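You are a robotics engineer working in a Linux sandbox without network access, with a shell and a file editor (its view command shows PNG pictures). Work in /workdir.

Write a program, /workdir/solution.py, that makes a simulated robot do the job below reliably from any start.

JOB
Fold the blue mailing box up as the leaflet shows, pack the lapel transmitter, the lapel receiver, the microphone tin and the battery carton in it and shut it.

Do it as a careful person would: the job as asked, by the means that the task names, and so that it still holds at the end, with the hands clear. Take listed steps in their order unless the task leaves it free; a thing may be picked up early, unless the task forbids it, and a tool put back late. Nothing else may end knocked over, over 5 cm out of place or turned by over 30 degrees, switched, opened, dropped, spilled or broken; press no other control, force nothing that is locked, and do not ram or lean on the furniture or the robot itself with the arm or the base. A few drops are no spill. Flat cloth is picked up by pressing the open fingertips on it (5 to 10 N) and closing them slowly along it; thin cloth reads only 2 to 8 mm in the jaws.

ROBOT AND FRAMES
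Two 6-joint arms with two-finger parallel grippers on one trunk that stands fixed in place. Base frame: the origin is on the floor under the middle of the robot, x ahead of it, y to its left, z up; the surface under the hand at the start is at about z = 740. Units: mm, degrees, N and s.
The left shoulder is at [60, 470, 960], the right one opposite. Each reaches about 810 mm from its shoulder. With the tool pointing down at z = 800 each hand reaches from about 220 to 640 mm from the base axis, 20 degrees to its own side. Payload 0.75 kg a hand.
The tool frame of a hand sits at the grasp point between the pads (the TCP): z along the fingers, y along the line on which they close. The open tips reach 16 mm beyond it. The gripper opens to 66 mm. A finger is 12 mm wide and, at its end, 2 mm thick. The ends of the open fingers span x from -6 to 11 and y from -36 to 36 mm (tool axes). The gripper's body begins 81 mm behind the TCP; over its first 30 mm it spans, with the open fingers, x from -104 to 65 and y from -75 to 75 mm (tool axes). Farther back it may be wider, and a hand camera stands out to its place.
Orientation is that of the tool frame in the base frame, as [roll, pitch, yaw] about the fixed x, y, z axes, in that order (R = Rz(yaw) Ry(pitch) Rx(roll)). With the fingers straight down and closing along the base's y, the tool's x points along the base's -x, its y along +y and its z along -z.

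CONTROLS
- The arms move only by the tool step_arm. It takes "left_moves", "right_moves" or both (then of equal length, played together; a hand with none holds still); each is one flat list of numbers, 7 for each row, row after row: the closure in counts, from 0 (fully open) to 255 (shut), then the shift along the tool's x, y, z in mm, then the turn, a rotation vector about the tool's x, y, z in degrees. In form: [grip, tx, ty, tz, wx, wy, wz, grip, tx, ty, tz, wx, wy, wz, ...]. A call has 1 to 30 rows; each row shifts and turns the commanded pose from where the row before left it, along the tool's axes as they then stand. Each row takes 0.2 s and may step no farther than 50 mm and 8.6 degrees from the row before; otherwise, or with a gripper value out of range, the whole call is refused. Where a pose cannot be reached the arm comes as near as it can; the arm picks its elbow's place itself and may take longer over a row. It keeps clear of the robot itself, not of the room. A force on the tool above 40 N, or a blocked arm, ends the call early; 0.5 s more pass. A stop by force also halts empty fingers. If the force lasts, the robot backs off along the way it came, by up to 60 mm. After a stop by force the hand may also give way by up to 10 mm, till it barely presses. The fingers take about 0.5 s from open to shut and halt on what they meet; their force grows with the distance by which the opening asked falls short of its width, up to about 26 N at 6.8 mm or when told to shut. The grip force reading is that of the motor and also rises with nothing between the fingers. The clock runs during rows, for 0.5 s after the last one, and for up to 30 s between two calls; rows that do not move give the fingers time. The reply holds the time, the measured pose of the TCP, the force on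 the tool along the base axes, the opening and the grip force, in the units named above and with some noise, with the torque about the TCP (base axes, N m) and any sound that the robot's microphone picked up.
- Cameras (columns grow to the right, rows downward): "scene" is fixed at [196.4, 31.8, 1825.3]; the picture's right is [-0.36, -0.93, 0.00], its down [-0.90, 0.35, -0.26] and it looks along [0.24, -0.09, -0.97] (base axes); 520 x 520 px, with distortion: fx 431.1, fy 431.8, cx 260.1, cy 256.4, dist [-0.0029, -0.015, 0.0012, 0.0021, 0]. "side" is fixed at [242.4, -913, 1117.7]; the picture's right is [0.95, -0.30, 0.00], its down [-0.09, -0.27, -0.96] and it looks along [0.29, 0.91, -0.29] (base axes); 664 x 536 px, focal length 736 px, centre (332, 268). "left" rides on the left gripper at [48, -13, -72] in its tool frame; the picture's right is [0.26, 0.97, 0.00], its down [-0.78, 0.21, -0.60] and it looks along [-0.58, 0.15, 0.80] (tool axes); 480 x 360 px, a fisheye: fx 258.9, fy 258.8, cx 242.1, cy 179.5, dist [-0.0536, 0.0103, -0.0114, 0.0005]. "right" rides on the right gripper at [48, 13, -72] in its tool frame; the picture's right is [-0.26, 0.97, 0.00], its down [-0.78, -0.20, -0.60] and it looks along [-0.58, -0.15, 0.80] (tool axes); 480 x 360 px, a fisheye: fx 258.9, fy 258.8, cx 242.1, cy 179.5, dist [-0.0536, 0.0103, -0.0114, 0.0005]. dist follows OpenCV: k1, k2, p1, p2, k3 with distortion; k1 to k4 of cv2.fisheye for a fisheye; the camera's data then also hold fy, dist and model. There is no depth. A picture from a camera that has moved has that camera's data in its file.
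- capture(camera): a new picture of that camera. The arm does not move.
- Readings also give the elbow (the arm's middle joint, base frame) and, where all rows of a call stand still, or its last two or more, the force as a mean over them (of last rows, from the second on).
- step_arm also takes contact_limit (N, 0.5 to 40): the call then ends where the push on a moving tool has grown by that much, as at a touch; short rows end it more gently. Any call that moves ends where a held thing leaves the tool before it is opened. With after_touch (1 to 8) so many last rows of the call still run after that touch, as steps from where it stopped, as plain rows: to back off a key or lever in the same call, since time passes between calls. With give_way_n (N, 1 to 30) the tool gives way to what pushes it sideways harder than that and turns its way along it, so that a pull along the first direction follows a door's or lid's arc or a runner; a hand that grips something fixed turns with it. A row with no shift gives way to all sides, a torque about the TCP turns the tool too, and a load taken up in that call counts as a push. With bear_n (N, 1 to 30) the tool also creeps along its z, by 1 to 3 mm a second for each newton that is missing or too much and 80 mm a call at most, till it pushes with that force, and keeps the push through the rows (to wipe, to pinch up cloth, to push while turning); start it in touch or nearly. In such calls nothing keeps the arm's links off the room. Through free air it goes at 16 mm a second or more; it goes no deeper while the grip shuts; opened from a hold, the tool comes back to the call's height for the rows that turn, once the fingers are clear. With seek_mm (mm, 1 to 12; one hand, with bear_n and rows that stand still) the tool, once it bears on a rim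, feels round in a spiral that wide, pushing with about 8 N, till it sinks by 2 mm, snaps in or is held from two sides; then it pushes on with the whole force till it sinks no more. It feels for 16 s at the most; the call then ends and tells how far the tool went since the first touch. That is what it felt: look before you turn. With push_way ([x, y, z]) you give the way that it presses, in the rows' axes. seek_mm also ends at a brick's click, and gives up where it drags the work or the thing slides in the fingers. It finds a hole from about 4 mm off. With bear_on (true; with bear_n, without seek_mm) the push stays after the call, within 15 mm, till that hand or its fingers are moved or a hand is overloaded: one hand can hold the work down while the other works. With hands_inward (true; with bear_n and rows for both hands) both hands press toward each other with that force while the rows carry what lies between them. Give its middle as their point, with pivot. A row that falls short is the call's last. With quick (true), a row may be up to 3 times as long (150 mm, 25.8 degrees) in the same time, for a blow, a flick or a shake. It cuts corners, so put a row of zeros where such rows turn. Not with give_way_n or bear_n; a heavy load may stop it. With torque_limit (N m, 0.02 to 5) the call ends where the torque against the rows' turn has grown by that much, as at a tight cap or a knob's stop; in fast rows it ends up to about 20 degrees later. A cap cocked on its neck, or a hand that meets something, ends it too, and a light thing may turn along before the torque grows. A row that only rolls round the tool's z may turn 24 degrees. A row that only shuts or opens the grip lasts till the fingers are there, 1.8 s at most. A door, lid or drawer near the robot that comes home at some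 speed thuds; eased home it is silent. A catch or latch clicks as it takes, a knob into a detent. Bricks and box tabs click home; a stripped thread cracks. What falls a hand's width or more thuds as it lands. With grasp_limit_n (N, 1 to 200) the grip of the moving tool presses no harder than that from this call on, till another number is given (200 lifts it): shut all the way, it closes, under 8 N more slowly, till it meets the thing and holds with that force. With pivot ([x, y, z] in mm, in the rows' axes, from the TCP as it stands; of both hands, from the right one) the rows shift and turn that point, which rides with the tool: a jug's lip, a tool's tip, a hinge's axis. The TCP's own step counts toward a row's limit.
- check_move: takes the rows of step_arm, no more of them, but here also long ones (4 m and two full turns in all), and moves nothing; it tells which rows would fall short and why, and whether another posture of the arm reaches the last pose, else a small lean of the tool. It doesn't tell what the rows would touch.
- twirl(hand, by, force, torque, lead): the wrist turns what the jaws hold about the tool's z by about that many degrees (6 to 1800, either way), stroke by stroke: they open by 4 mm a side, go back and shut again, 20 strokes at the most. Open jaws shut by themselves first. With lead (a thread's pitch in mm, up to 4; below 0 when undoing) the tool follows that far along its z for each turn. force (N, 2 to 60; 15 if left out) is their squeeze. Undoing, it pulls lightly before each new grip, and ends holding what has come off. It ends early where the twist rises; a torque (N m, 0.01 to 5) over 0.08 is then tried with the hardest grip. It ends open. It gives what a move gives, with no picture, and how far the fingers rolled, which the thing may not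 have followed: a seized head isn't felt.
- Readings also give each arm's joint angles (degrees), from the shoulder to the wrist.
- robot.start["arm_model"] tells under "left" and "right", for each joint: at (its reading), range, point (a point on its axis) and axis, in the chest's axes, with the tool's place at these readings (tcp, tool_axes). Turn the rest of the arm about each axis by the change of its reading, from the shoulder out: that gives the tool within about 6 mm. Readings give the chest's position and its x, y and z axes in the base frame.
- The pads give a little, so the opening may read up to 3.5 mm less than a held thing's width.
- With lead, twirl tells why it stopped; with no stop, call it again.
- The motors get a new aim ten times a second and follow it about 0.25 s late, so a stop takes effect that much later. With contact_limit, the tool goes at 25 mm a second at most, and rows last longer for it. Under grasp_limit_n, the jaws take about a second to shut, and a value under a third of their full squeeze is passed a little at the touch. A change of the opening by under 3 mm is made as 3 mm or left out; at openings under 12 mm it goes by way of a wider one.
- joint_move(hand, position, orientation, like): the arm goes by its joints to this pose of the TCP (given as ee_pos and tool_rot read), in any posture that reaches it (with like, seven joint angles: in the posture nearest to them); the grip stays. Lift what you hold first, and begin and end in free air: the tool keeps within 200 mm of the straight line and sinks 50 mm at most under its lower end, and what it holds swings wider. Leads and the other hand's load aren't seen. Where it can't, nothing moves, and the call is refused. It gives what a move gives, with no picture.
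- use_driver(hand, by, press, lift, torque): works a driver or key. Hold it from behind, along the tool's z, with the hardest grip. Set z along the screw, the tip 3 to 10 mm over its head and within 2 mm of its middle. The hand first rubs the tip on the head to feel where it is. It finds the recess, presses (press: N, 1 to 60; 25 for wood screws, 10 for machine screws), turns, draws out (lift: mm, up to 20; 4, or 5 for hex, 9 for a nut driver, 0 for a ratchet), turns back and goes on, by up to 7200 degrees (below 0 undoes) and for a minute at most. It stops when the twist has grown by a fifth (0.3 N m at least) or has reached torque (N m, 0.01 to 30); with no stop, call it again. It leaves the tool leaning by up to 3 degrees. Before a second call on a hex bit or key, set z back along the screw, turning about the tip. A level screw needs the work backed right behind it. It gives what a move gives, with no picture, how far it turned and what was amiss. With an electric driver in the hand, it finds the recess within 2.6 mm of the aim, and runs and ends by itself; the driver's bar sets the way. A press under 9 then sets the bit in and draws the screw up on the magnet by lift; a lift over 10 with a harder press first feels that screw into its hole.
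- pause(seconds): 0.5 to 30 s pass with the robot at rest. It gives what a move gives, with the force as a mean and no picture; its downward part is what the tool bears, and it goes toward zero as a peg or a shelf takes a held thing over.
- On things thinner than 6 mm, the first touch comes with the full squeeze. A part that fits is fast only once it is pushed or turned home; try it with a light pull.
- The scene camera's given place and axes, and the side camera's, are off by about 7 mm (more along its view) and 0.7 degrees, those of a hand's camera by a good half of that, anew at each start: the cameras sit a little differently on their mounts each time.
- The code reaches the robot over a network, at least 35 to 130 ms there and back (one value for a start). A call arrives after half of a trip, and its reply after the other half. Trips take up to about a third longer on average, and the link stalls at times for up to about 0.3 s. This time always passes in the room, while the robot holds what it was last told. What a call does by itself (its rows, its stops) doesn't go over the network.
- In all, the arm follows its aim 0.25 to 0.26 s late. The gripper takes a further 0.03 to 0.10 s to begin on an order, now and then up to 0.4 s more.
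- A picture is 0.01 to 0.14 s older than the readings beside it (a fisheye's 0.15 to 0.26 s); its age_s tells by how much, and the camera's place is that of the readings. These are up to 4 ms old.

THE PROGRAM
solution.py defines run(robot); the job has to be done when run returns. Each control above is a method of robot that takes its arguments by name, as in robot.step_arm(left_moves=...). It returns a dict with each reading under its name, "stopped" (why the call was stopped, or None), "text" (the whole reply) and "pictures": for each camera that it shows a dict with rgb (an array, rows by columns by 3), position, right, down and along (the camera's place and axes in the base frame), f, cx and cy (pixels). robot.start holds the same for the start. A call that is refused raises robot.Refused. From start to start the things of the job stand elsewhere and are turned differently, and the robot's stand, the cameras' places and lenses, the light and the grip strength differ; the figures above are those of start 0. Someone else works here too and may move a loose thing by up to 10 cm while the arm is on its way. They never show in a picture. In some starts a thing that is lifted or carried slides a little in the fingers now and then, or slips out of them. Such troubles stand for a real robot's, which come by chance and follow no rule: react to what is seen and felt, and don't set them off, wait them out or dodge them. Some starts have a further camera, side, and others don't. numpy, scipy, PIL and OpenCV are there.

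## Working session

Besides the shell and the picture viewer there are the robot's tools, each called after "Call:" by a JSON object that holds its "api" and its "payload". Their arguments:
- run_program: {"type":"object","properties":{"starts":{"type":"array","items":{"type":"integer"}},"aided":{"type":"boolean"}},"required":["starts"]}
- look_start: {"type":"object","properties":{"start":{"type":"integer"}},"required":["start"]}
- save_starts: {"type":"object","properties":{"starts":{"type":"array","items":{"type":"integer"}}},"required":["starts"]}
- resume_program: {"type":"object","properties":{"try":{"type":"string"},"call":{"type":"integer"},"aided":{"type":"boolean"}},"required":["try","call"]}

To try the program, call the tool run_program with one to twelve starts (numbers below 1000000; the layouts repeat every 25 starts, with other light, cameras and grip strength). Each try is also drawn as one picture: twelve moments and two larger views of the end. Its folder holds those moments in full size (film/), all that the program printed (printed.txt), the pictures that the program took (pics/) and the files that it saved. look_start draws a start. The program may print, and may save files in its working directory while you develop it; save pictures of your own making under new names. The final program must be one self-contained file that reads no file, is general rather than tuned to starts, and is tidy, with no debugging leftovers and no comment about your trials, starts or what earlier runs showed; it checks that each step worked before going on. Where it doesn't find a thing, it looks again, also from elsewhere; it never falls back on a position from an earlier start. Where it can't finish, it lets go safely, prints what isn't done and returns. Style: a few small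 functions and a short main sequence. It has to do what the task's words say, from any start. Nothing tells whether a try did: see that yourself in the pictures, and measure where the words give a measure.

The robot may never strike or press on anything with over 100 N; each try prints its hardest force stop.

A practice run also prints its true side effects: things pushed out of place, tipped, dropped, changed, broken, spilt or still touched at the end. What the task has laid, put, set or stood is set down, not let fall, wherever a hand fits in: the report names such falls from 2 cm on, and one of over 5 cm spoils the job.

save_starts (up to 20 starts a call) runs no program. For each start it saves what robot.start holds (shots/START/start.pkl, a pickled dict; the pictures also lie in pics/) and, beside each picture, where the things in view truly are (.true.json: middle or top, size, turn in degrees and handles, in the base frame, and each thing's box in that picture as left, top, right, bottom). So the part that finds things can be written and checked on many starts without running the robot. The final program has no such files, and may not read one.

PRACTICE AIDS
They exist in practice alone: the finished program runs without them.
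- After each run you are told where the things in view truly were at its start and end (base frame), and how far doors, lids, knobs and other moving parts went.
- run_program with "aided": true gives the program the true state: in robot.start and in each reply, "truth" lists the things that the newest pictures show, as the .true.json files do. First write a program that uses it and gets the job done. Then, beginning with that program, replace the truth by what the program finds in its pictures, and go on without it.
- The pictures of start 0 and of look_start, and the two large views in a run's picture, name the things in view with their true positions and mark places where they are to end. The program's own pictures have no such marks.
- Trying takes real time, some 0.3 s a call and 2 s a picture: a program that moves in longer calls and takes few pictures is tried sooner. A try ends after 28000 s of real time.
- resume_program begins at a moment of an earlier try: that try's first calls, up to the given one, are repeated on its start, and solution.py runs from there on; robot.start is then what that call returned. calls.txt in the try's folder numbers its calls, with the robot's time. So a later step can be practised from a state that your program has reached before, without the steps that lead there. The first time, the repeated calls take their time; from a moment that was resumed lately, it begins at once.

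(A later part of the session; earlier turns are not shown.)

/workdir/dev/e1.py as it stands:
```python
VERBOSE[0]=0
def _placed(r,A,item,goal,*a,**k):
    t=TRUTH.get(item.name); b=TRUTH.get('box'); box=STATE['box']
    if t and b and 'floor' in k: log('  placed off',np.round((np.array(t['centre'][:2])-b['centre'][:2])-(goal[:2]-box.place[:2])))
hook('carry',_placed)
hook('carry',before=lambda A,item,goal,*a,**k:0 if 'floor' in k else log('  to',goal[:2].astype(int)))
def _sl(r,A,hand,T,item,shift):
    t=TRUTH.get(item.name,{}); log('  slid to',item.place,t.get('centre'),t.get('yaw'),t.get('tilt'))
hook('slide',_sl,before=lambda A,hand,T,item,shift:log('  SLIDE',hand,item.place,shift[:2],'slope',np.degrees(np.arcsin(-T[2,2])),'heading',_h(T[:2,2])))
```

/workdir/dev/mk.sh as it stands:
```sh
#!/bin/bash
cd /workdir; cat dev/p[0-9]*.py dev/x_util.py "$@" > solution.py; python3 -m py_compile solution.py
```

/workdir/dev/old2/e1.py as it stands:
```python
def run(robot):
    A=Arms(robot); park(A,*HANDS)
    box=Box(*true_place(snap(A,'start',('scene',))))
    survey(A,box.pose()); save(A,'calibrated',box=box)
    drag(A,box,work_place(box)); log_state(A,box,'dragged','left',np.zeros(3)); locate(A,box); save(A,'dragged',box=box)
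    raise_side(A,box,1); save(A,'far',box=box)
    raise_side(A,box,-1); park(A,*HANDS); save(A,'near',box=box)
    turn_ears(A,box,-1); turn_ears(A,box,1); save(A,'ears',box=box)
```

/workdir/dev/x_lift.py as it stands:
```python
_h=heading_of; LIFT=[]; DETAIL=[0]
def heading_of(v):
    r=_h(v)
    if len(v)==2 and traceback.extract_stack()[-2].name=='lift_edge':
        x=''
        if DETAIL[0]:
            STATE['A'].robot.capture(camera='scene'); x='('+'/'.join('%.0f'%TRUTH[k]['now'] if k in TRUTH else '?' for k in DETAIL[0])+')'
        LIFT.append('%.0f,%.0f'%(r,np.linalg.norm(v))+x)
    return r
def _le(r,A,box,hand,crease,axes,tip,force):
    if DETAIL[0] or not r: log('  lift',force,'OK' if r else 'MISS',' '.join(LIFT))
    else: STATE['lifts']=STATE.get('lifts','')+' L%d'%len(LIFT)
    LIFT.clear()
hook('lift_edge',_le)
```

View /tmp/m.png

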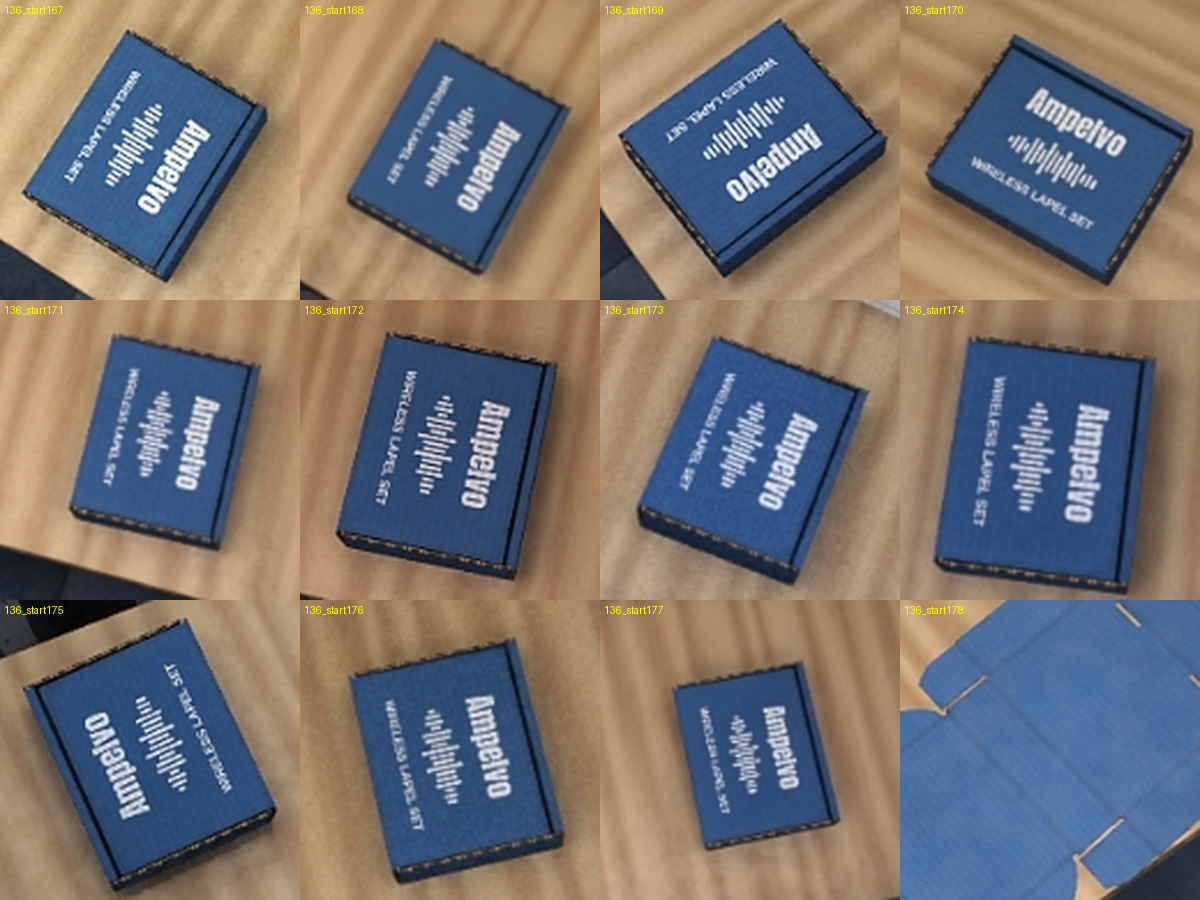

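```bash
cd /workdir; cat dev/p5_fold.py
```

```text
# ---------------------------------------------------------------- folding

SIGN = {1: '+', -1: '-'}
TIPS = (3.5, 0, 15)


def fingertip(axes, y=0.0):
    """The lowest corner of a fingertip, in the tool's frame."""
    return np.array([3.5 - 4.5 * np.clip(axes[2, 0] / 0.15, -1, 1), y, 15.0])


def drag(arms, box, goal):
    """Slides the box to a place with the shut fingers of both hands pressed on it.
    The touch also tells how high the fingertips truly are."""
    spots = {box.lid_hand: (0, 210, CARD), box.front_hand: (0, -25 if 'front' in box.folds else -90, CARD)}
    axes = {}
    for h, spot in spots.items():
        ends = [apply(box.pose(place), spot) for place in (box.place, goal)]
        far = max(np.hypot(x - 60, y - 470 * SIDE[h]) for x, y, _ in ends)
        axes[h] = tool_axes(bearing(h, sum(ends) / 2) - 10 * SIDE[h], np.interp(far, (520, 700), (75, 42)))

    def point(h, share):
        return apply(box.pose(box.place + (goal - box.place) * (min(1, 2 * share), share, share)), spots[h])

    def mark(h, share, height=0.0, force=0.0):
        onward = point(h, share) - point(h, max(0, share - 0.1))
        push = force * (0.7 * onward / max(0.4, np.linalg.norm(onward)) - UP)
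        return Mark(frame(point(h, share) + height * UP - axes[h] @ fingertip(axes[h]), axes[h]), push, 0)
    arms.travel({h: mark(h, 0, 35) for h in HANDS})
    arms.move({h: [mark(h, 0, 4)] + [mark(h, share, force=8) for share in np.linspace(0, 1, 9)] for h in HANDS}, step=10, rest=1)
    for h in HANDS:
        if abs(arms.lag(h)[2]) < 5:
            arms.arm[h].errors[8] -= arms.lag(h)[2]
    arms.move({h: [mark(h, 1), mark(h, 1, 60)] for h in HANDS}, step=15)
    box.place = goal
    park(arms)


def bring(arms, box, x, y, slack=1):
    """Gets the box square to the robot at a place; y counts towards its lid."""
    goal = np.array([x, y * box.mirror, 0.0])
    park(arms)
    for tolerance in (1, 1, 1.5, 2):
        locate(arms, box)
        if np.all(np.abs(box.place - goal) < slack * tolerance * np.array([7, 14, 3])):
            return
        drag(arms, box, goal)
    raise Trouble('the box does not slide to its place')


def bring_between_hands(arms, box, slack=1):
    """Gets the box to where both hands can reach into it."""
    bring(arms, box, 397, -11 * box.mirror, slack)


def confirm(arms, box, folds, pic=None):
    """Notes these folds as made, if the table is bare where their panels lay."""
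    before = box.folds
    box.folds = {**before, **folds}
    pic = pic or locate(arms, box)
    for panel, angle in folds.items():
        if angle > 45 and still_covered(pic, box, panel) > 0.25:
            box.folds = before
            raise Trouble('the %s has not stayed folded' % panel.strip('+-'))


class Crease:
    """A crease of the flat blank, seen from the place where a finger works on it."""

    def __init__(self, point, outward, reach):
        self.point, self.out, self.reach = np.r_[point, CARD / 2], np.r_[outward, 0.0], reach

    def ways(self, angle):
        """The directions along the panel and of its folding, at this angle."""
        c, s = cos_sin(angle)
        return c * self.out + s * UP, c * UP - s * self.out

    def at(self, angle, radius, behind=0.0):
        along, onward = self.ways(angle)
        return self.point + radius * along - behind * onward

    def push(self, angle, onward, inward=0.0):
        return np.dot((-inward, onward), self.ways(angle))


def still_there(arms, box):
    """Finds the box anew under the hand that holds it."""
    before = box.place
    locate(arms, box)
    if np.any(np.abs(box.place - before) > (20, 20, 10)):
        raise Trouble('the box has moved')


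def hold_down(arms, box, hand, spot, heading, slope, force=17):
    axes = tool_axes(heading, slope)
    tip, arms.holder = fingertip(axes), hand
    arms.travel({hand: box.mark((*spot, 40), axes, tip, width=0)})
    arms.move({hand: [box.mark((*spot, 6), axes, tip), box.mark((*spot, CARD), axes, tip, (0, 0, -force))]}, step=12)
    still_there(arms, box)


def release(arms, hand, holder):
    park(arms, hand)
    let_go(arms, holder)
    park(arms, holder)


def prying_axes(crease, lean, flip, undercut=15):
    """An open hand over a panel's edge, with the outer finger's pad tilted up towards it.
    The hand leans along the crease by an angle. Gives the axes and that finger's tip."""
    (c, s), (cl, sl) = cos_sin(undercut), cos_sin(lean)
    along = cl * (-s * crease.out - c * UP) + sl * np.cross(UP, crease.out)
    axes = aim(along, flip * (c * crease.out - s * UP))
    return axes, fingertip(axes, flip * OPEN / 2)


def lift_edge(arms, box, hand, crease, axes, tip, force):
    """With a fingertip pressed against a panel's edge, lifts the edge by friction. Tells whether
    it got high enough for the crease to give; if the edge slips off, the finger springs inwards."""
    def fingertip_now():
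        point = apply(inverse(box.pose()) @ arms.pose(hand), tip * (1, box.mirror, 1))
        return np.array([point @ crease.out, point[2]])

    def at(angle, lift):
        return box.mark(crease.at(angle, crease.reach, 1), axes, tip, crease.push(angle, lift, force))
    hinge, angle = fingertip_now() - (crease.reach, 0), 0
    arms.move({hand: [at(0, lift) for lift in range(-4, 2)]})
    for lift in range(2, 15):
        arms.move({hand: at(angle + 3, lift)}, step=2)
        seen = fingertip_now() - hinge
        angle = heading_of(seen)
        if np.linalg.norm(seen) < crease.reach - 8 or angle > 27:
            break
    return angle > 24


def pry(arms, box, hand, holder, crease, lean, flip):
    """Lifts a flat panel by its edge till the crease gives, so that it stays off the table."""
    axes, tip = prying_axes(crease, lean, flip)
    out, edge = crease.out, crease.at(0, crease.reach, CARD / 2)
    held, outward = arms.here(holder), box.pose()[:3, :3] @ out
    arms.travel({hand: box.mark(edge + 9 * out + 25 * UP, axes, tip, width=OPEN)})
    for force in (19, 21, 23, 23):
        arms.move({hand: [box.mark(edge + 9 * out + 3 * UP, axes, tip), box.mark(edge + 7 * out, axes, tip, -5 * UP)]}, step=8)
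        arms.move({hand: box.mark(edge, axes, tip, -force * out - 5 * UP), holder: Mark(held.pose, held.push + 0.5 * force * outward)},
                  step=1, rest=1)
        lifted = lift_edge(arms, box, hand, crease, axes, tip, force)
        arms.move({hand: box.mark(edge + 9 * out + 8 * UP, axes, tip), holder: held}, step=5)
        still_there(arms, box)
        if lifted:
            return


def fold_over(arms, box, hand, holder, crease, lean, flip, angle, seconds=6.0):
    """Gets a finger under a panel that stands off the table, overbends it, and eases it back."""
    axes, tip = prying_axes(crease, lean, flip)
    r, held = crease.reach - 12, arms.here(holder)

    def at(a, radius, behind=2.0, push=(0, 0, 0)):
        width = np.interp(a, (75, 140), (OPEN, 30))
        return box.mark(crease.at(a, radius, behind), axes, tip * (1, width / OPEN, 1), push, width)
    way = [at(0, crease.reach + 4, 1, -3 * UP), at(0, crease.reach - 3, 1, -3 * crease.out - 3 * UP)]
    way += [at(a, r + 7 * (a < 50), 2 + 12 * max(0, 1 - a / 75), crease.push(a, 3.5 + a / 75, 2 * (a < 60)))
            for a in np.linspace(28, angle, 10)]
    arms.move({hand: way, holder: [Mark(held.pose, held.push - 0.7 * m.push * (1, 1, 0)) for m in way]}, step=6)
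    for _ in range(4 if seconds else 0):
        arms.wait(seconds / 4)
        arms.insist(hand, 14)
    arms.move({hand: [at(a, r) for a in np.linspace(angle - 10, 0.43 * angle, 5)], holder: held}, step=8)
    let_go(arms, hand, 60)


def raise_side(arms, box, s):
    hand, holder = box.front_hand, box.lid_hand
    x, y, lean, heading = (390, -35, 35, -65) if s > 0 else (428, 25, -10, -85)
    crease = Crease((s * HALF_W, y), (s, 0), 53)
    bring(arms, box, x, -80)
    hold_down(arms, box, holder, (-35 * s, y), heading, 52)
    pry(arms, box, hand, holder, crease, lean, 1)
    fold_over(arms, box, hand, holder, crease, lean, 1, 154)
    release(arms, hand, holder)
    confirm(arms, box, {'side' + SIGN[s]: 90, 'front ear' + SIGN[s]: -35, 'back ear' + SIGN[s]: -35})


def turn_ear(arms, box, hand, s, e):
    """Sweeps an ear round with the shut fingers and overbends it. The tips push it low down and rise
    at first, so that its corner stays off the flat wall under it and they stay out of the base's slots."""
    def at(a, push=0.0, lift=0.0):
        c, n = cos_sin(a)
        axes = tool_axes(-e * (90 - s * np.interp(a, (-55, -45, 10, 30, 150), (14, 8, -16, -16, 33))), 50)
        along, onward = np.array([-s * n, e * c, 0]), np.array([-s * c, -e * n, 0])
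        hinge = (s * 103, e * 78.5, np.interp(a, (5, 40, 75), (7, 13, 11)) + lift)
        return box.mark(hinge + np.interp(a, (-55, -45), (68, 48)) * along - 3 * onward, axes, fingertip(axes), push * onward, 0)
    arms.travel({hand: at(-55, lift=35)})
    arms.move({hand: [at(-55, lift=10)] + [at(a, 1.5) for a in (-45, -30, -15, 5, 15, 25, 40)]}, step=6, rest=1)
    arms.move({hand: [at(a, 1.5) for a in np.linspace(55, 140, 7)]}, step=8)
    arms.wait(3)
    if np.linalg.norm(arms.lag(hand)) > 14:
        raise Trouble('an ear does not go round')
    arms.move({hand: [at(a, lift=2) for a in np.linspace(125, 65, 6)] + [at(60, lift=75)]}, step=12)


def turn_ears(arms, box, e):
    hand, holder = (box.lid_hand, box.front_hand)[::e]
    ears = {('back' if e > 0 else 'front') + ' ear' + SIGN[s]: s for s in (1, -1)}
    bring(arms, box, *((415, -25) if e > 0 else (428, -80)))
    hold_down(arms, box, holder, (0, -50 * e), 75 * e, 55, force=14)
    for ear, s in ears.items():
        if box.folds[ear] < 45:
            turn_ear(arms, box, hand, s, e)
    arms.travel({hand: box.mark((0, 95 * e, 110), tool_axes(-90 * e, 70), (0, 0, 0), width=OPEN)}, rest=2)
    pic = look(arms, hand)
    release(arms, hand, holder)
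    for ear in ears:
        confirm(arms, box, {ear: 90}, pic)


FRONT = Crease((0, -HALF_D), (0, -1), 111.1)


def crease_front(arms, box):
    """Tips the blank by a side, so that a finger can get under the front wall and fold it up."""
    hand, holder = box.front_hand, box.lid_hand

    def on_side(angle, width, push=0.0, off=0.0):
        T, axes = turn_about((0, 332, 0), (-1, 0, 0), angle), tool_axes(-90, 66)
        return box.mark(apply(T, (-HALF_W, -35, 24) - off * axes[:, 2]), T[:3, :3] @ axes, TIPS, -push * UP, width)

    def under(angle, radius, force=0.0):
        return box.mark(FRONT.at(angle, radius, 1.3) - (80, 0, 0), tool_axes(90, 44), TIPS, FRONT.push(angle, force), 0)
    arms.holder = holder
    arms.travel({holder: on_side(0, 44, off=55), hand: under(15, 150)})
    still_there(arms, box)
    arms.move({holder: [on_side(0, 44), on_side(0, 0)], hand: under(7, 135)}, step=12, rest=4)
    arms.move({holder: on_side(4.5, 0)}, step=8, rest=2)
    arms.move({hand: [under(8, 97), under(11, 95)]}, step=10)
    arms.move({holder: on_side(0, 0, 10)}, step=8, rest=1)
    arms.move({hand: [under(a, 95, 3.5) for a in np.linspace(20, 76, 8)]}, step=8, rest=2)
    arms.move({hand: [under(a, r) for a, r in ((60, 95), (45, 95), (28, 100), (25, 150))], holder: on_side(0, 0)}, step=12)
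    arms.move({holder: [on_side(0, 40)] * 2 + [on_side(0, 40, off=70)]}, step=12)
    box.folds['front'] = 40


def astride_front(box, y, z, width, push=0.0, tipped=0.0):
    """The fingers on either side of the front wall, with the box tipped forward by an angle."""
    T = turn_about((0, -83, 0), (1, 0, 0), tipped)
    return box.mark(apply(T, (0, y, z)), T[:3, :3] @ aim(-UP, np.array([0, 1, 0])), TIPS, -push * UP, width)


def roll_walls(arms, box):
    """Raises the front wall, and rolls the inner wall over the ears with the upper fingertip.
    An inner wall that is bent already hangs lower, so it is met nearer to its crease."""
    hand, bent = box.front_hand, box.folds.get('rim', 0) > 0

    def at(point, slope, width, push=(0, 0, 0)):
        c, s = cos_sin(slope)
        return box.mark(point, aim((0, c, -s), np.array([0, s, c])), (3.5, width / 2, 15), push, width)

    def rolled(b):
        (c, s), (ch, sh) = cos_sin(b), cos_sin(min(b - 13, 95))
        normal, r = np.array([0, -c, s]), np.interp(b, (90, 160), (34, 47)) if bent else np.interp(b, (0, 90), (38, 47))
        point = np.array([0, -HALF_D + 6.8 * sh + r * s, 54.5 + 6.8 * ch + r * c]) + 1.3 * normal
        slope = np.interp(b, (0, 90, 165), (60, 68, 90))
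        width = np.interp(b, (45, 90), (50, 59)) if b < 90 else (point[1] + HALF_D + 1.3) / cos_sin(slope)[1]
        return at(point, slope, width, -5 * normal + (0, np.interp(b, (90, 180), (4 * bent, 5)), 0))
    if bent:
        arms.travel({hand: at((0, -90, 110), 55, OPEN)})
        arms.move({hand: [at((0, -90, 66), 55, OPEN), at((0, -41, 66), 55, 50, (0, 7, 0))]}, step=8, rest=2)
    else:
        arms.move({hand: [at(FRONT.at(70, 190), 60, 20), at(FRONT.at(25, 150), 55, 0), at(FRONT.at(25, 105), 55, 0)]})
        arms.move({hand: [at(FRONT.at(a, 97, 3), 55 + a / 18, np.interp(a, (45, 80), (0, 50)), FRONT.push(a, 2.5))
                          for a in np.linspace(35, 88, 7)]}, step=8)
    arms.move({hand: [rolled(b) for b in (*range(90 * bent, 160, 15), 160)]}, step=5, rest=1)
    if not bent:
        arms.move({hand: astride_front(box, -67, 11, 36)}, step=4)
        arms.move({hand: astride_front(box, -67, 4, 36, 2)}, step=4, rest=1)
    arms.move({hand: astride_front(box, -73, 5, 20)}, step=4, rest=1)


def pinch_walls(arms, box):
    """Pinches the inner wall to the front wall, which walks the tabs over
    the base to their slots, and rubs downwards to draw them in."""
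    hand = box.front_hand

    def pinch(z, width, rest, push=0, force=200):
        arms.move({hand: astride_front(box, -77, z, width, push)}, step=4, rest=rest, grasp_limit_n=force)
    for width in (14, 11):
        pinch(5, width, 2)
        pinch(5, arms.width(hand) + 4, 1)
    for force in (9, 9, 11, 13):
        if arms.clicks < 2:
            pinch(13, arms.width(hand) + 3, 1)
            pinch(13, 0, 3)
            pinch(4, 0, 3, 1.8 * force, force)
            pinch(6, 13, 1)
    pinch(6, 30, 1)
    let_go(arms, hand, 80)


def seat_tabs(arms, box):
    """Presses on the rim till the tabs are home."""
    def at(z, force=0):
        return box.mark((0, -74, z), tool_axes(-90, 90), TIPS, -force * UP, 50)
    arms.move({box.front_hand: at(85)}, turn=8)
    arms.move({box.front_hand: [at(61), at(56, 4), at(56, 14), at(56, 23)]}, step=5, rest=3)
    arms.move({box.front_hand: [at(56), at(90)]}, step=12)


def roll_front(arms, box):
    """Rolls the front wall in and locks its tabs. It goes on from where an earlier
    try has left the wall; if that has stayed flat, an ear may be in its way."""
    hand, holder = box.front_hand, box.lid_hand
    if 'front' in box.folds:
        states = ((0, 0, 0), (38, 0, 0), (50, 54, 65), (90, 90, 90))
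        locate(arms, box, [dict(zip(('front', 'rim', 'inner'), angles)) for angles in states])
        if box.folds['front'] == 0:
            box.folds.update({'front ear+': 40, 'front ear-': 40})
            turn_ears(arms, box, -1)
    bring(arms, box, 410, -80)
    if not box.folds.get('rim'):
        crease_front(arms, box)
    hold_down(arms, box, holder, (0, 45), -75, 52)
    if box.folds['front'] < 90:
        roll_walls(arms, box)
    else:
        arms.travel({hand: astride_front(box, -75, 80, 44)})
        arms.move({hand: [astride_front(box, -75, 5, 44), astride_front(box, -75, 5, 20)]}, step=10)
    pinch_walls(arms, box)
    seat_tabs(arms, box)
    release(arms, hand, holder)
    confirm(arms, box, {'front': 90, 'rim': 90, 'inner': 90})
    if arms.clicks < 2:
        raise Trouble('the tabs do not click into their slots')


def find_lid(arms, box):
    """Finds the open box with its lid anywhere on its way. Gives the angle that the lid has swung."""
    park(arms)
    locate(arms, box, [{'back': back, 'lid': lid} for back, lid in ((0, 0), (18, 0), (42, 0), (48, 25), (54, 52), (77, 52))])
    return box.folds['back'] + box.folds['lid']


def behind_lid(box, angle, radius, force=0.0, slope=None):
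    """The shut fingertips on the lid's outer face, with the lid swung off the table by an angle."""
    back, (c, s) = min(angle, np.interp(angle, (90, 120), (86, 90))), cos_sin(angle)
    axes = tool_axes(np.interp(angle, (90, 150), (-85, -68)), np.interp(angle, (20, 150), (42, 56)) if slope is None else slope)
    point = apply(panel_frames({'back': back, 'lid': angle - back})['lid'], (0, 134.5 + radius, 0))
    return box.mark(point, axes, TIPS, force * np.array([0, -s, c]), 0)


def lay_lid_back(arms, box):
    axes, crease = tool_axes(-70, 75), Crease((0, HALF_D), (0, 1), 190)
    way = [box.mark(crease.at(a, r, -CARD / 2), axes, fingertip(axes), -8 * UP * (a == 0))
           for a, r in ((68, 190), (55, 190), (40, 190), (25, 180), (12, 155), (3, 140), (0, 140))]
    arms.travel({box.lid_hand: way[0]}, clear=TABLE + 230)
    arms.move({box.lid_hand: way}, step=12)
    arms.wait(8)


def raise_back(arms, box):
    """Tips the box to get a finger under the lid, and folds the back wall up. Nothing holds it yet,
    so it is laid back on the table, where the wings and the flap can be folded."""
    hand, holder = box.lid_hand, box.front_hand
    if find_lid(arms, box) == 0:
        bring(arms, box, 400, -115, slack=2)
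    arms.holder = holder
    arms.travel({holder: astride_front(box, -78, 78, 44), hand: behind_lid(box, 4, 260, 0, 46)})
    still_there(arms, box)
    arms.move({holder: [astride_front(box, -78, 18, 44), astride_front(box, -78, 18, 0)]}, step=12, rest=4)
    arms.move({holder: astride_front(box, -78, 18, 0, 2, tipped=12)}, turn=3, rest=2)
    arms.move({hand: [behind_lid(box, 4, 180, 0, 46), behind_lid(box, 6, 170, 0, 46)]}, step=12)
    arms.move({holder: astride_front(box, -78, 18, 0, 14)}, turn=3, rest=2)
    way = ((20, 165, 40), (35, 150, 25), (50, 112, 8), (62, 60, 12), (72, 20, 22), (82, -10, 32), (90, -12, 36))
    arms.move({hand: [behind_lid(box, a, r, a / 25, slope) for a, r, slope in way]}, step=12, rest=10)
    arms.move({hand: [behind_lid(box, a, r, 0, slope) for a, r, slope in ((60, 10, 26), (35, 100, 22), (20, 250, 40))]}, step=15)
    box.folds['back'] = 42
    raised = still_covered(look(arms), box, 'flap') < 0.5
    lay_lid_back(arms, box)
    park(arms, hand)
    arms.move({holder: [astride_front(box, -78, z, width) for z, width in ((18, 0), (18, 40), (18, 40), (78, 40))]}, step=12)
    if find_lid(arms, box) > 0 or not raised:
        raise Trouble('the back wall does not follow the hand')


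def raise_wing(arms, box, s):
    hand, holder = box.lid_hand, box.front_hand
    y, lean, heading = (238, -35, 65) if s > 0 else (207, 10, 85)
    crease = Crease((s * 96, y), (s, 0), 45)
    bring(arms, box, 406 - 10 * s, -135)
    hold_down(arms, box, holder, (-35 * s, y), heading, 52)
    pry(arms, box, hand, holder, crease, lean, -1)
    fold_over(arms, box, hand, holder, crease, lean, -1, 148)
    release(arms, hand, holder)
    confirm(arms, box, {'wing' + SIGN[s]: 88})


def raise_flap(arms, box):
    """Folds the flap short of square, so that it will spring against the front wall and hold the lid."""
    hand, holder = box.lid_hand, box.front_hand
    crease = Crease((-18, 287.5), (0, 1), 44.5)
    bring(arms, box, 416, -135)
    hold_down(arms, box, holder, (30, 202), 80, 50)
    pry(arms, box, hand, holder, crease, -18, 1)
    fold_over(arms, box, hand, holder, crease, -18, 1, 121, seconds=0)
    release(arms, hand, holder)
    confirm(arms, box, {'flap': 58})
```

```bash
cd /workdir; cat dev/p6_shut.py
```

```text
# ---------------------------------------------------------------- shutting

def press_rim(arms, box):
    axes = tool_axes(90, 48)
    tip, hand = fingertip(axes), box.front_hand
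    arms.holder = hand
    arms.travel({hand: box.mark((0, -79, 80), axes, tip, width=40)})
    arms.move({hand: [box.mark((0, -79, 59), axes, tip), box.mark((0, -79, 56), axes, tip, -4 * UP)]}, step=6, rest=1)
    arms.move({hand: box.mark((0, -79, 56), axes, tip, (0, 2, -18))}, rest=2)


def raise_lid(arms, box):
    """Swings the lid off the table by a wing, so that a finger can get behind it."""
    def on_wing(back, width, off=0.0):
        T, axes = panel_frames({'back': back})['lid'], tool_axes(-90, 50)
        return box.mark(apply(T, (-96, 210, 27) - off * axes[:, 2]), T[:3, :3] @ axes, TIPS, width=width)
    hand = box.lid_hand
    arms.travel({hand: on_wing(0, 34, 50)})
    arms.move({hand: [on_wing(0, 34), on_wing(0, 0)]}, step=10, rest=3)
    arms.move({hand: [on_wing(a, 0) for a in range(4, 69, 4)]}, step=10)
    arms.wait(5)
    arms.move({hand: [on_wing(a, 0) for a in (58, 48, 38, 28)] + [on_wing(28, 34)] * 2 + [on_wing(28, 34, 50)]}, step=12)
    box.folds['back'] = 12


def swing_lid(arms, box):
    """Pushes the lid up and over till its wings are in the box, with the other hand on the rim."""
    hand, holder = box.lid_hand, box.front_hand
    if find_lid(arms, box) == 0:
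        bring_between_hands(arms, box, slack=3)
    press_rim(arms, box)
    if box.folds['back'] == 0:
        raise_lid(arms, box)
    still_there(arms, box)
    arms.travel({hand: behind_lid(box, 4, 200)}, clear=TABLE + 170)
    for angle in (3, 15, 30, 45, 60, 75, 90, 100, 110, 120, 133, 146):
        arms.move({hand: behind_lid(box, angle, np.interp(angle, (55, 90), (137, 103)), min(1.5, angle / 60))}, step=10)
        if np.linalg.norm(arms.lag(hand)) > 18 or arms.lag(holder)[2] < -8:
            raise Trouble('the lid does not swing over')
    here = arms.here(holder)
    arms.move({holder: [here.shifted((0, 0, 0)), here.shifted(box.pose()[:3, :3] @ (0, -45, 15))]}, step=12)
    box.folds.update(back=88, lid=58, flap=58)
    still_there(arms, box)


def shoehorn(box, angle, flap, force=0.0, off=0.0):
    """The shut fingers, with the back of one all but upright against the flap's free edge."""
    _, y, z = apply(panel_frames({'back': 90, 'lid': angle - 90, 'flap': flap})['flap'], (0, 332, 0))
    return box.mark((0, y - off, max(z - 15, 64)), tool_axes(90, 58, 90), TIPS, (0, force, 0), 0)


def tuck_flap(arms, box):
    """One hand bends the flap in behind the front wall while the other presses the lid down near its hinge."""
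    hand, other = box.lid_hand, box.front_hand
    arms.travel({other: shoehorn(box, 156, 55, off=25)}, clear=TABLE + 70)
    arms.move({hand: [behind_lid(box, 146, 75, 1.5), behind_lid(box, 156, 75, 2)]}, step=6, rest=1)
    arms.move({other: [shoehorn(box, 156, flap, (flap - 55) / 13) for flap in (55, 65, 78, 92, 102, 112)]}, step=5, rest=2)
    for angle, flap in ((160, 111), (163, 109), (166, 107)):
        arms.move({hand: behind_lid(box, angle, 75, 4), other: shoehorn(box, angle, flap, 4)}, step=5, rest=1)
    for _ in range(3):
        if arms.lag(hand)[2] > 4:
            arms.insist(other, 9)
            arms.insist(hand, 10)
    if arms.lag(hand)[2] > 6:
        raise Trouble('the flap does not go in behind the front wall')
    arms.move({other: arms.here(other).shifted(box.pose()[:3, :3] @ (0, -35, 12))}, step=6)
    arms.move({hand: [behind_lid(box, a, 75, force) for a, force in ((172, 3), (176, 5), (179, 7))]}, step=5, rest=2)
    let_go(arms, hand, 20)
    park(arms, other)


def press_lid(arms, box):
    """Presses the lid home near its front, and keeps it there while the creases settle."""
    hand, home = box.lid_hand, behind_lid(box, 180, 125)
    arms.travel({hand: home.shifted(25 * UP)}, clear=TABLE + 95)
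    arms.move({hand: [home.shifted(8 * UP), behind_lid(box, 180, 125, 9)]}, step=8)
    arms.wait(10)
    if arms.lag(hand)[2] > 5:
        raise Trouble('the lid does not go down')
    let_go(arms, hand)


def lid_state(arms, box):
    """Open if the colours of the contents show; else ajar or shut, by the box's outline."""
    park(arms)
    arms.wait(4)
    view = TopView(look(arms), box.place, (330, 330), 2.0)
    if sum(view.colour[name].sum() for name in ('red', 'yellow', 'green')) > 50:
        return 'open'
    locate(arms, box, [dict(zip(('back', 'lid', 'flap'), angles)) for angles in ((90, 90, 90), (86, 74, 58), (84, 66, 20))])
    return 'shut' if box.folds['lid'] == 90 else 'ajar'


def shut(arms, box):
    state = lid_state(arms, box)
    if state == 'open':
        swing_lid(arms, box)
    if state == 'ajar':
        arms.travel({box.lid_hand: behind_lid(box, 140, 90)}, clear=TABLE + 170)
    if state != 'shut':
        tuck_flap(arms, box)
    press_lid(arms, box)
    if lid_state(arms, box) != 'shut':
        raise Trouble('the lid has sprung open')
```

```bash
cd /workdir; cat runs/136_start171/printed.txt runs/136_start170/printed.txt; cat dev/lg.sh dev/lg2.sh; dev/mk.sh dev/x_lift.py dev/e1.py
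```

```text
Trying again: the wing has not stayed folded.
Trying again: the wing has not stayed folded.
Trying again: the front has not stayed folded.
Trying again: the lapel transmitter is not in the fingers.
#!/bin/bash
# lg.sh RUN [from-pattern]
R=/workdir/runs/$1; cat $R/log.txt | grep -v "held thing left\|^  calib" | sed -e 's/ [LR][BF]ear=\(8[2-9]\|9[0-2]\|-[23][0-9]\|-4[0-4]\)//g; s/ [LR]side=\(8[8-9]\|9[0-5]\)//g; s/ [LR]wing=\(8[7-9]\|9[0-2]\)//g; s/ \(Fw\|inw\|wtop\)=\(8[6-9]\|9[0-3]\)//g; s/ flap=5[5-9]//; s/ lid=[2-5]\b//; s/\.0\b//g; s/  */ /g; s/\[ /[/g; s/ |\s*$//; s/the force on the tool passed its limit at/F/; s/(the readings.*//; s/{.heard.: .click, click.} None/click/' | cut -c1-170 | sed -n "/${2:-^}/,\$p" | awk '/^>/{if(p)print p; p=$0; next} /^< ok/{print p" "$0; p=""; next} {if(p)print p; p=""; print} END{if(p)print p}' | sed -e 's/^> //; s/< ok [0-9]*s/ok/; s/clear_away/clr/; s/lapel \|microphone \|battery //; s/ d0//; s/\(ok[^[]*\)\[[-0-9, ]*\] -\?[0-9]*/\1/; s/placed off/off/; s/ *$//' | tr '\n' ';' | sed 's/; */; /g'; echo; cat $R/printed.txt | tail -5
#!/bin/bash
# only the unusual
for r in "$@"; do echo -n "== $r: "; /workdir/dev/lg.sh $r | sed -e 's/spot [a-z]* [a-z]* \(0\.[7-9][0-9]\|1\.00\) \[[^]]*\] err \[[^]]*\]; //g; s/spot \([a-z]*\) \([a-z]*\) \(0\.[5-6][0-9]\) \[[^]]*\] err \[[^]]*\]; /~\1 \2 \3; /g; s/  *[LR]\(wing\|side\)=8[0-9]//g; s/  *flap=6[0-9]//g;  s/[0-9]* \(find_blank\|survey\|clr [a-z]*\|survey_work_place\|turn_ears -\?1\|raise_back\|bring_between_hands\);\? ok\( d[0-9]\)\? *; //g; s/[0-9]* pack [a-z]*; off \(\[[^]]*\]\); ok[^;]*;/\1/g; s/[0-9]* tuck B.L.F \([0-9 ]*\) w[^;]*;/t \1;/g; s/ d[0-9]//g; s/raise_//g; s/!! call //g; s/Trouble(.//g; s/\. / /g; s/\.]/]/g; s/spot [a-z]* [a-z]* -\?0.[0-2][0-9] NOT FOUND; /nf /g; s/[0-9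]* \(side -\?1\|wing -\?1\|flap\) ok \(L[0-9]*\) *;/\2/g; s/[0-9]* roll_front; [0-9]* click; ok[^;]*;/rf/' | sed -e "s/[0-9]* clr [a-z]*; to \(\[[^]]*\]\); ok;/\1/g; s/[0-9]* pack [a-z]*; \(nf \)*off \(\[[^]]*\]\); ok[^;]*;/\2/g; s/{.stopped in row 1 (\(left\|right\) hand).: .//g" | sed -e "s/~scene [a-z]* 0\.[0-9]*; //g; s/spot scene [a-z]* 0\.[0-9]* NOT FOUND; //g; s/nf //g; s/[0-9]* clr [a-z]*; \(to \[[^]]*\]; \)\?ok;/c/g; s/[0-9]* pack [a-z]*; off \(\[[^]]*\]\); ok[^;]*;/\1/g" | cut -c1-1500; done
```

Call:
{"api": "run_program", "payload": {"starts": [170,171], "aided": true}}

```text
start 170: the program ran to its end; ended at 1183 s after 581 calls; force stops 0; side effects: none; picture: runs/141_start170/film.png
truly, at the start (base frame, mm): blue mailing box middle [387.0, -3.0, 741.0], turned -12.0 degrees; lapel transmitter middle [470.0, -381.0, 750.0], turned 83.0 degrees; blue mailing box inside top [388.0, -1.0, 743.0], turned -12.0 degrees; lapel receiver middle [307.0, -387.0, 750.0], turned 83.0 degrees; microphone tin middle [625.0, 282.0, 749.0], turned -61.0 degrees; battery carton middle [307.0, 420.0, 748.0], turned 77.0 degrees; blue mailing box lid middle [432.0, 204.0, 741.0], turned to 0.0 degrees (shut 90.0, open 0.0); blue mailing box left lid wing middle [317.0, 232.0, 741.0], turned to 0.0 degrees (shut 90.0, open 0.0); blue mailing box back wall middle [410.0, 103.0, 741.0], turned to -0.0 degrees (shut 90.0, open 0.0); blue mailing box left back ear middle [285.0, 129.0, 741.0], turned to 0.0 degrees (shut 90.0, open 0.0); blue mailing box lid flap middle [452.0, 300.0, 741.0], turned to 0.0 degrees (shut 90.0, open 0.0); blue mailing box front wall middle [365.0, -109.0, 741.0], turned to -0.0 degrees (shut 90.0, open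 0.0); blue mailing box wall top middle [358.0, -138.0, 741.0], turned to -0.0 degrees (shut 90.0, open 0.0); blue mailing box inner wall middle [352.0, -167.0, 741.0], turned to -0.0 degrees (shut 90.0, open 0.0); blue mailing box left front ear middle [240.0, -81.0, 741.0], turned to -0.0 degrees (shut 90.0, open 0.0); blue mailing box right lid wing middle [547.0, 182.0, 741.0], turned to 0.0 degrees (shut 90.0, open 0.0)
truly, at the end (base frame, mm): blue mailing box middle [403.0, -13.0, 741.0], turned 1.0 degrees; lapel transmitter middle [438.0, -35.0, 753.0], turned 93.0 degrees; blue mailing box inside top [403.0, -11.0, 743.0], turned 1.0 degrees; lapel receiver middle [354.0, -38.0, 753.0], turned 93.0 degrees; microphone tin middle [440.0, 24.0, 752.0], turned -86.0 degrees; battery carton middle [356.0, 16.0, 751.0], turned 91.0 degrees; blue mailing box left front ear middle [332.0, -93.0, 768.0], turned to 89.6 degrees (shut 90.0, open 0.0); blue mailing box wall top middle [404.0, -92.0, 795.0], turned to 90.0 degrees (shut 90.0, open 0.0); blue mailing box front wall middle [404.0, -95.0, 768.0], turned to 89.5 degrees (shut 90.0, open 0.0); blue mailing box inner wall middle [404.0, -88.0, 768.0], turned to 89.2 degrees (shut 90.0, open 0.0); blue mailing box left back ear middle [329.0, 64.0, 768.0], turned to 89.5 degrees (shut 90.0, open 0.0); blue mailing box lid flap middle [404.0, -83.0, 767.0], turned to 85.5 degrees (shut 90.0, open 0.0)
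truly, parts that move: blue mailing box lid turns from 90 (shut) to 0 (open) degrees: 0 at the start, -0.5 to 94.4 on the way, 94.3 at the end; blue mailing box left lid wing turns from 90 (shut) to 0 (open) degrees: 0 at the start, 0 to 149 on the way, 88.2 at the end; blue mailing box back wall turns from 90 (shut) to 0 (open) degrees: -0 at the start, -0.3 to 90.5 on the way, 88.1 at the end; blue mailing box left back ear turns from 90 (shut) to 0 (open) degrees: 0 at the start, -55.2 to 153.8 on the way, 89.5 at the end; blue mailing box lid flap turns from 90 (shut) to 0 (open) degrees: 0 at the start, 0 to 122.9 on the way, 85.5 at the end; blue mailing box front wall turns from 90 (shut) to 0 (open) degrees: -0 at the start, -0 to 90.5 on the way, 89.5 at the end; blue mailing box wall top turns from 90 (shut) to 0 (open) degrees: -0 at the start, -0 to 97.2 on the way, 90 at the end; blue mailing box inner wall turns from 90 (shut) to 0 (open) degrees: -0 at the start, -0 to 110.5 on the way, 89.2 at the end

start 171: the program ran to its end; ended at 1300 s after 623 calls; force stops 1, the hardest at 40 N; side effects: none; picture: runs/141_start171/film.png
truly, at the start (base frame, mm): blue mailing box middle [417.0, -70.0, 741.0], turned -10.0 degrees; lapel transmitter middle [544.0, -464.0, 750.0], turned -22.0 degrees; blue mailing box inside top [417.0, -69.0, 743.0], turned -10.0 degrees; lapel receiver middle [383.0, -479.0, 750.0], turned -144.0 degrees; microphone tin middle [646.0, 277.0, 749.0], turned -32.0 degrees; battery carton middle [352.0, 304.0, 748.0], turned 107.0 degrees; blue mailing box inner wall middle [387.0, -235.0, 741.0], turned to -0.0 degrees (shut 90.0, open 0.0); blue mailing box right front ear middle [523.0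, -199.0, 741.0], turned to -0.0 degrees (shut 90.0, open 0.0); blue mailing box wall top middle [392.0, -206.0, 741.0], turned to -0.0 degrees (shut 90.0, open 0.0); blue mailing box front wall middle [397.0, -177.0, 741.0], turned to -0.0 degrees (shut 90.0, open 0.0); blue mailing box left back ear middle [310.0, 58.0, 741.0], turned to 0.0 degrees (shut 90.0, open 0.0); blue mailing box left side middle [291.0, -48.0, 741.0], turned to 0.0 degrees (shut 90.0, open 0.0); blue mailing box left lid wing middle [339.0, 162.0, 741.0], turned to 0.0 degrees (shut 90.0, open 0.0); blue mailing box back wall middle [436.0, 36.0, 741.0], turned to -0.0 degrees (shut 90.0, open 0.0); blue mailing box right side middle [543.0, -93.0, 741.0], turned to 0.0 degrees (shut 90.0, open 0.0); blue mailing box lid middle [454.0, 137.0, 741.0], turned to 0.0 degrees (shut 90.0, open 0.0)
truly, at the end (base frame, mm): blue mailing box middle [404.0, -7.0, 741.0], turned 2.0 degrees; lapel transmitter middle [447.0, -29.0, 753.0], turned -88.0 degrees; blue mailing box inside top [404.0, -5.0, 743.0], turned 2.0 degrees; lapel receiver middle [361.0, -32.0, 753.0], turned -87.0 degrees; microphone tin middle [437.0, 30.0, 752.0], turned -58.0 degrees; battery carton middle [358.0, 20.0, 751.0], turned 92.0 degrees; blue mailing box left front ear middle [334.0, -88.0, 768.0], turned to 89.6 degrees (shut 90.0, open 0.0); blue mailing box wall top middle [406.0, -86.0, 795.0], turned to 88.9 degrees (shut 90.0, open 0.0); blue mailing box front wall middle [406.0, -89.0, 768.0], turned to 89.5 degrees (shut 90.0, open 0.0); blue mailing box left back ear middle [329.0, 69.0, 768.0], turned to 89.5 degrees (shut 90.0, open 0.0); blue mailing box inner wall middle [406.0, -82.0, 769.0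], turned to 90.3 degrees (shut 90.0, open 0.0)
truly, parts that move: blue mailing box inner wall turns from 90 (shut) to 0 (open) degrees: -0 at the start, -0 to 111 on the way, 90.3 at the end; blue mailing box right front ear turns from 90 (shut) to 0 (open) degrees: -0 at the start, -66.6 to 149.8 on the way, 89.6 at the end; blue mailing box wall top turns from 90 (shut) to 0 (open) degrees: -0 at the start, -0 to 96.9 on the way, 88.9 at the end; blue mailing box front wall turns from 90 (shut) to 0 (open) degrees: -0 at the start, -0 to 90.5 on the way, 89.5 at the end; blue mailing box left back ear turns from 90 (shut) to 0 (open) degrees: 0 at the start, -55.3 to 155.3 on the way, 89.5 at the end; blue mailing box left side turns from 90 (shut) to 0 (open) degrees: 0 at the start, 0 to 153.9 on the way, 89.7 at the end; blue mailing box left lid wing turns from 90 (shut) to 0 (open) degrees: 0 at the start, 0 to 142.8 on the way, 88.1 at the end; blue mailing box back wall turns from 90 (shut) to 0 (open) degrees: -0 at the start, -0.1 to 90.5 on the way, 88.3 at the end
Trying again: the wing has not stayed folded.
```

```bash
cd /workdir; cat dev/p[0-9]*.py > solution.py; for s in 170 171; do echo == $s; cat runs/141_start$s/log.txt | cut -c1-190 | grep -v "^  to\|calib"; done
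```

```text
== 170
> 0 find_blank
< ok 2s d0 [387.0, -3.0] -12.0 
> 4 survey
< ok 22s d0 [387.0, -3.0] -12.0 
> 34 clear_away lapel transmitter
  spot scene carton -0.00 NOT FOUND  
< ok 13s d0 [387.0, -3.0] -12.0 
> 55 clear_away lapel receiver
  spot scene carton -0.00 NOT FOUND  
< ok 12s d0 [387.0, -3.0] -12.0 
> 73 clear_away microphone tin
  spot scene carton -0.00 NOT FOUND  
< ok 12s d0 [387.0, -3.0] -12.0 
> 91 clear_away battery carton
  spot scene tin 0.58 [446. 436.  -5.] err [ 1. -4.  0.]
  spot scene carton -0.00 NOT FOUND  
< ok 14s d0 [387.0, -3.0] -12.0 
> 113 survey_work_place
< ok 29s d1 [392.0, -70.0] -3.0 
> 151 raise_side 1
< ok 27s d0 L10 [393.0, -71.0] -3.0 RFear=-36
> 191 raise_side -1
< ok 30s d1 L6 [427.0, -74.0] -2.0 LFear=-28 Lside=91 RFear=-36
> 231 turn_ears -1
< ok 25s d0 [427.0, -75.0] -2.0 LBear=-28 LFear=86 Lside=85 RBear=-38 RFear=84 Rside=87
> 252 turn_ears 1
< ok 30s d1 [420.0, -29.0] -1.0 LBear=88 LFear=85 Lside=86 RBear=85 RFear=84 Rside=88
> 280 roll_front
!! call 313 {'heard': 'click, click'} None
< ok 45s d1 [416.0, -74.0] -1.0 Fw=90 inw=88 LFear=90 Lside=90 RFear=90 wtop=92
> 325 raise_back
< ok 33s d1 [407.0, -107.0] -1.0 Fw=90 inw=89 LFear=90 Lside=90 RFear=90 wtop=90
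> 353 raise_wing 1
< ok 28s d1 L10 [401.0, -125.0] 0.0 Fw=90 inw=89 LFear=90 Lside=90 RFear=90 wtop=90
> 397 raise_wing -1
< ok 29s d1 L7 [418.0, -129.0] 0.0 Fw=90 inw=89 LFear=90 Lwing=89 Lside=90 RFear=90 wtop=90
> 438 raise_flap
< ok 18s d0 L5 [426.0, -134.0] 1.0 Fw=90 inw=89 LFear=90 Lwing=89 Lside=90 flap=60 RFear=90 wtop=90
> 462 bring_between_hands
< ok 12s d2 [403.0, -13.0] 1.0 Fw=90 inw=89 LBear=87 LFear=90 Lwing=89 flap=60 Rwing=88 wtop=90
> 477 pack lapel transmitter
  spot scene tin 0.63 [447.  435.   -5.2] err [ 2. -5.  0.]
  spot scene carton -0.00 NOT FOUND  
  spot right transmitter 0.92 [447.5 -35.6   3. ] err [ 9.5 -1.6  0. ]
  placed off [-10.   0.]
< ok 11s d0 [403.0, -13.0] 1.0 Fw=90 inw=89 LBear=87 LFear=90 Lwing=89 Lside=90 flap=60 RBear=84 RFear=90 Rwing=88 Rside=90 wtop=90
> 491 pack lapel receiver
  spot scene tin 0.65 [447.  435.   -5.2] err [ 2. -5.  0.]
  spot scene carton -0.00 NOT FOUND  
  placed off [-9. -1.]
< ok 12s d0 [403.0, -14.0] 1.0 Fw=90 inw=89 LBear=87 LFear=90 Lwing=89 Lside=90 flap=60 RBear=84 RFear=90 Rwing=88 Rside=90 wtop=90
> 505 pack microphone tin
  spot scene tin 0.68 [447.  435.   -5.2] err [ 2. -5.  0.]
  spot scene carton -0.00 NOT FOUND  
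  placed off [-4. -1.]
< ok 10s d0 [403.0, -14.0] 1.0 Fw=90 inw=89 LBear=87 LFear=90 Lwing=89 Lside=90 flap=60 RBear=84 RFear=90 Rwing=88 Rside=90 wtop=90
> 519 pack battery carton
  spot scene carton -0.00 NOT FOUND  
  placed off [-7. -2.]
< ok 12s d0 [403.0, -14.0] 1.0 Fw=90 inw=89 LBear=87 LFear=90 Lwing=89 Lside=90 flap=60 RBear=84 RFear=90 Rwing=88 Rside=90 wtop=90
> 533 shut
< ok 54s d0 [403.0, -13.0] 1.0 Fw=90 inw=89 LBear=90 LFear=90 flap=86 wtop=90
== 171
> 0 find_blank
< ok 2s d0 [417.0, -70.0] -10.0 
> 4 survey
< ok 22s d0 [417.0, -70.0] -10.0 
> 34 clear_away lapel transmitter
  spot scene receiver 0.53 NOT FOUND  
< ok 3s d0 [417.0, -70.0] -10.0 
> 38 clear_away lapel receiver
  spot scene receiver 0.53 NOT FOUND  
  spot left receiver 0.33 NOT FOUND  
< ok 8s d0 [417.0, -70.0] -10.0 
> 47 clear_away microphone tin
  spot scene receiver 0.53 NOT FOUND  
< ok 12s d0 [417.0, -70.0] -10.0 
> 65 clear_away battery carton
  spot scene receiver 0.54 NOT FOUND  
< ok 12s d0 [417.0, -70.0] -10.0 
> 83 survey_work_place
< ok 34s d2 [391.0, -77.0] -3.0 
> 128 raise_side 1
< ok 32s d1 L9 [391.0, -78.0] -2.0 RFear=-35
> 174 raise_side -1
< ok 30s d1 L6 [425.0, -76.0] -1.0 LFear=-29 Lside=91 RFear=-35
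> 214 turn_ears -1
< ok 27s d0 [426.0, -78.0] -1.0 LBear=-29 LFear=86 Lside=86 RBear=-35 RFear=85 Rside=86
> 235 turn_ears 1
< ok 31s d1 [421.0, -27.0] 0.0 LBear=89 LFear=86 Lside=86 RBear=84 RFear=85 Rside=87
> 263 roll_front
!! call 292 {'stopped in row 1 (left hand)': 'the force on the tool passed its limit at 40 N (the readings are from after  stopped in row 1 (left hand): the force on the tool passed its limi
!! call 298 {'heard': 'click, click'} None
< ok 44s d1 [415.0, -72.0] 0.0 Fw=90 inw=89 LFear=90 Lside=90 RFear=90 wtop=91
> 310 raise_back
< ok 34s d1 [408.0, -108.0] -1.0 Fw=90 inw=90 LFear=90 Lside=90 RFear=90 wtop=90
> 338 raise_wing 1
< ok 34s d2 L9 [399.0, -122.0] 0.0 Fw=90 inw=90 LFear=90 Lside=90 RFear=90 wtop=90
> 388 raise_wing -1
  covered wing- 0.93
TROUBLE 428 Trouble('the wing has not stayed folded') [420.0, -125.0] 0.0 Fw=90 inw=90 LFear=90 Lwing=10 Lside=90 RFear=90 wtop=90
> 434 raise_wing -1
< ok 23s d1 L6 L4 [424.0, -124.0] 0.0 Fw=90 inw=90 LFear=90 Lwing=85 Lside=90 RFear=90 wtop=89
> 465 raise_flap
< ok 25s d1 L6 [436.0, -135.0] 2.0 Fw=90 inw=90 LFear=90 Lwing=85 Lside=90 flap=62 RFear=90 wtop=89
> 497 bring_between_hands
< ok 20s d3 [404.0, -7.0] 1.0 Fw=90 inw=90 LBear=88 LFear=90 Lwing=85 flap=62 Rwing=92 wtop=89
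> 519 pack lapel transmitter
  spot scene receiver 0.53 NOT FOUND  
  placed off [-2. -1.]
< ok 14s d0 [404.0, -7.0] 1.0 Fw=90 inw=90 LBear=88 LFear=90 Lwing=85 Lside=90 flap=62 RBear=83 RFear=90 Rwing=92 Rside=89 wtop=89
> 533 pack lapel receiver
  spot scene receiver 0.52 NOT FOUND  
  placed off [-4. -1.]
< ok 12s d0 [404.0, -8.0] 1.0 Fw=90 inw=90 LBear=88 LFear=90 Lwing=85 Lside=90 flap=62 RBear=83 RFear=90 Rwing=92 Rside=89 wtop=89
> 547 pack microphone tin
  placed off [-7. -2.]
< ok 11s d0 [404.0, -8.0] 1.0 Fw=90 inw=90 LBear=88 LFear=90 Lwing=85 Lside=90 flap=61 RBear=83 RFear=90 Rwing=91 Rside=89 wtop=89
> 561 pack battery carton
  placed off [-4. -4.]
< ok 11s d0 [404.0, -8.0] 1.0 Fw=90 inw=90 LBear=88 LFear=90 Lwing=85 Lside=90 flap=61 RBear=83 RFear=90 Rwing=91 Rside=89 wtop=89
> 575 shut
< ok 54s d0 [404.0, -7.0] 2.0 Fw=90 inw=90 LBear=90 LFear=90 wtop=89
```

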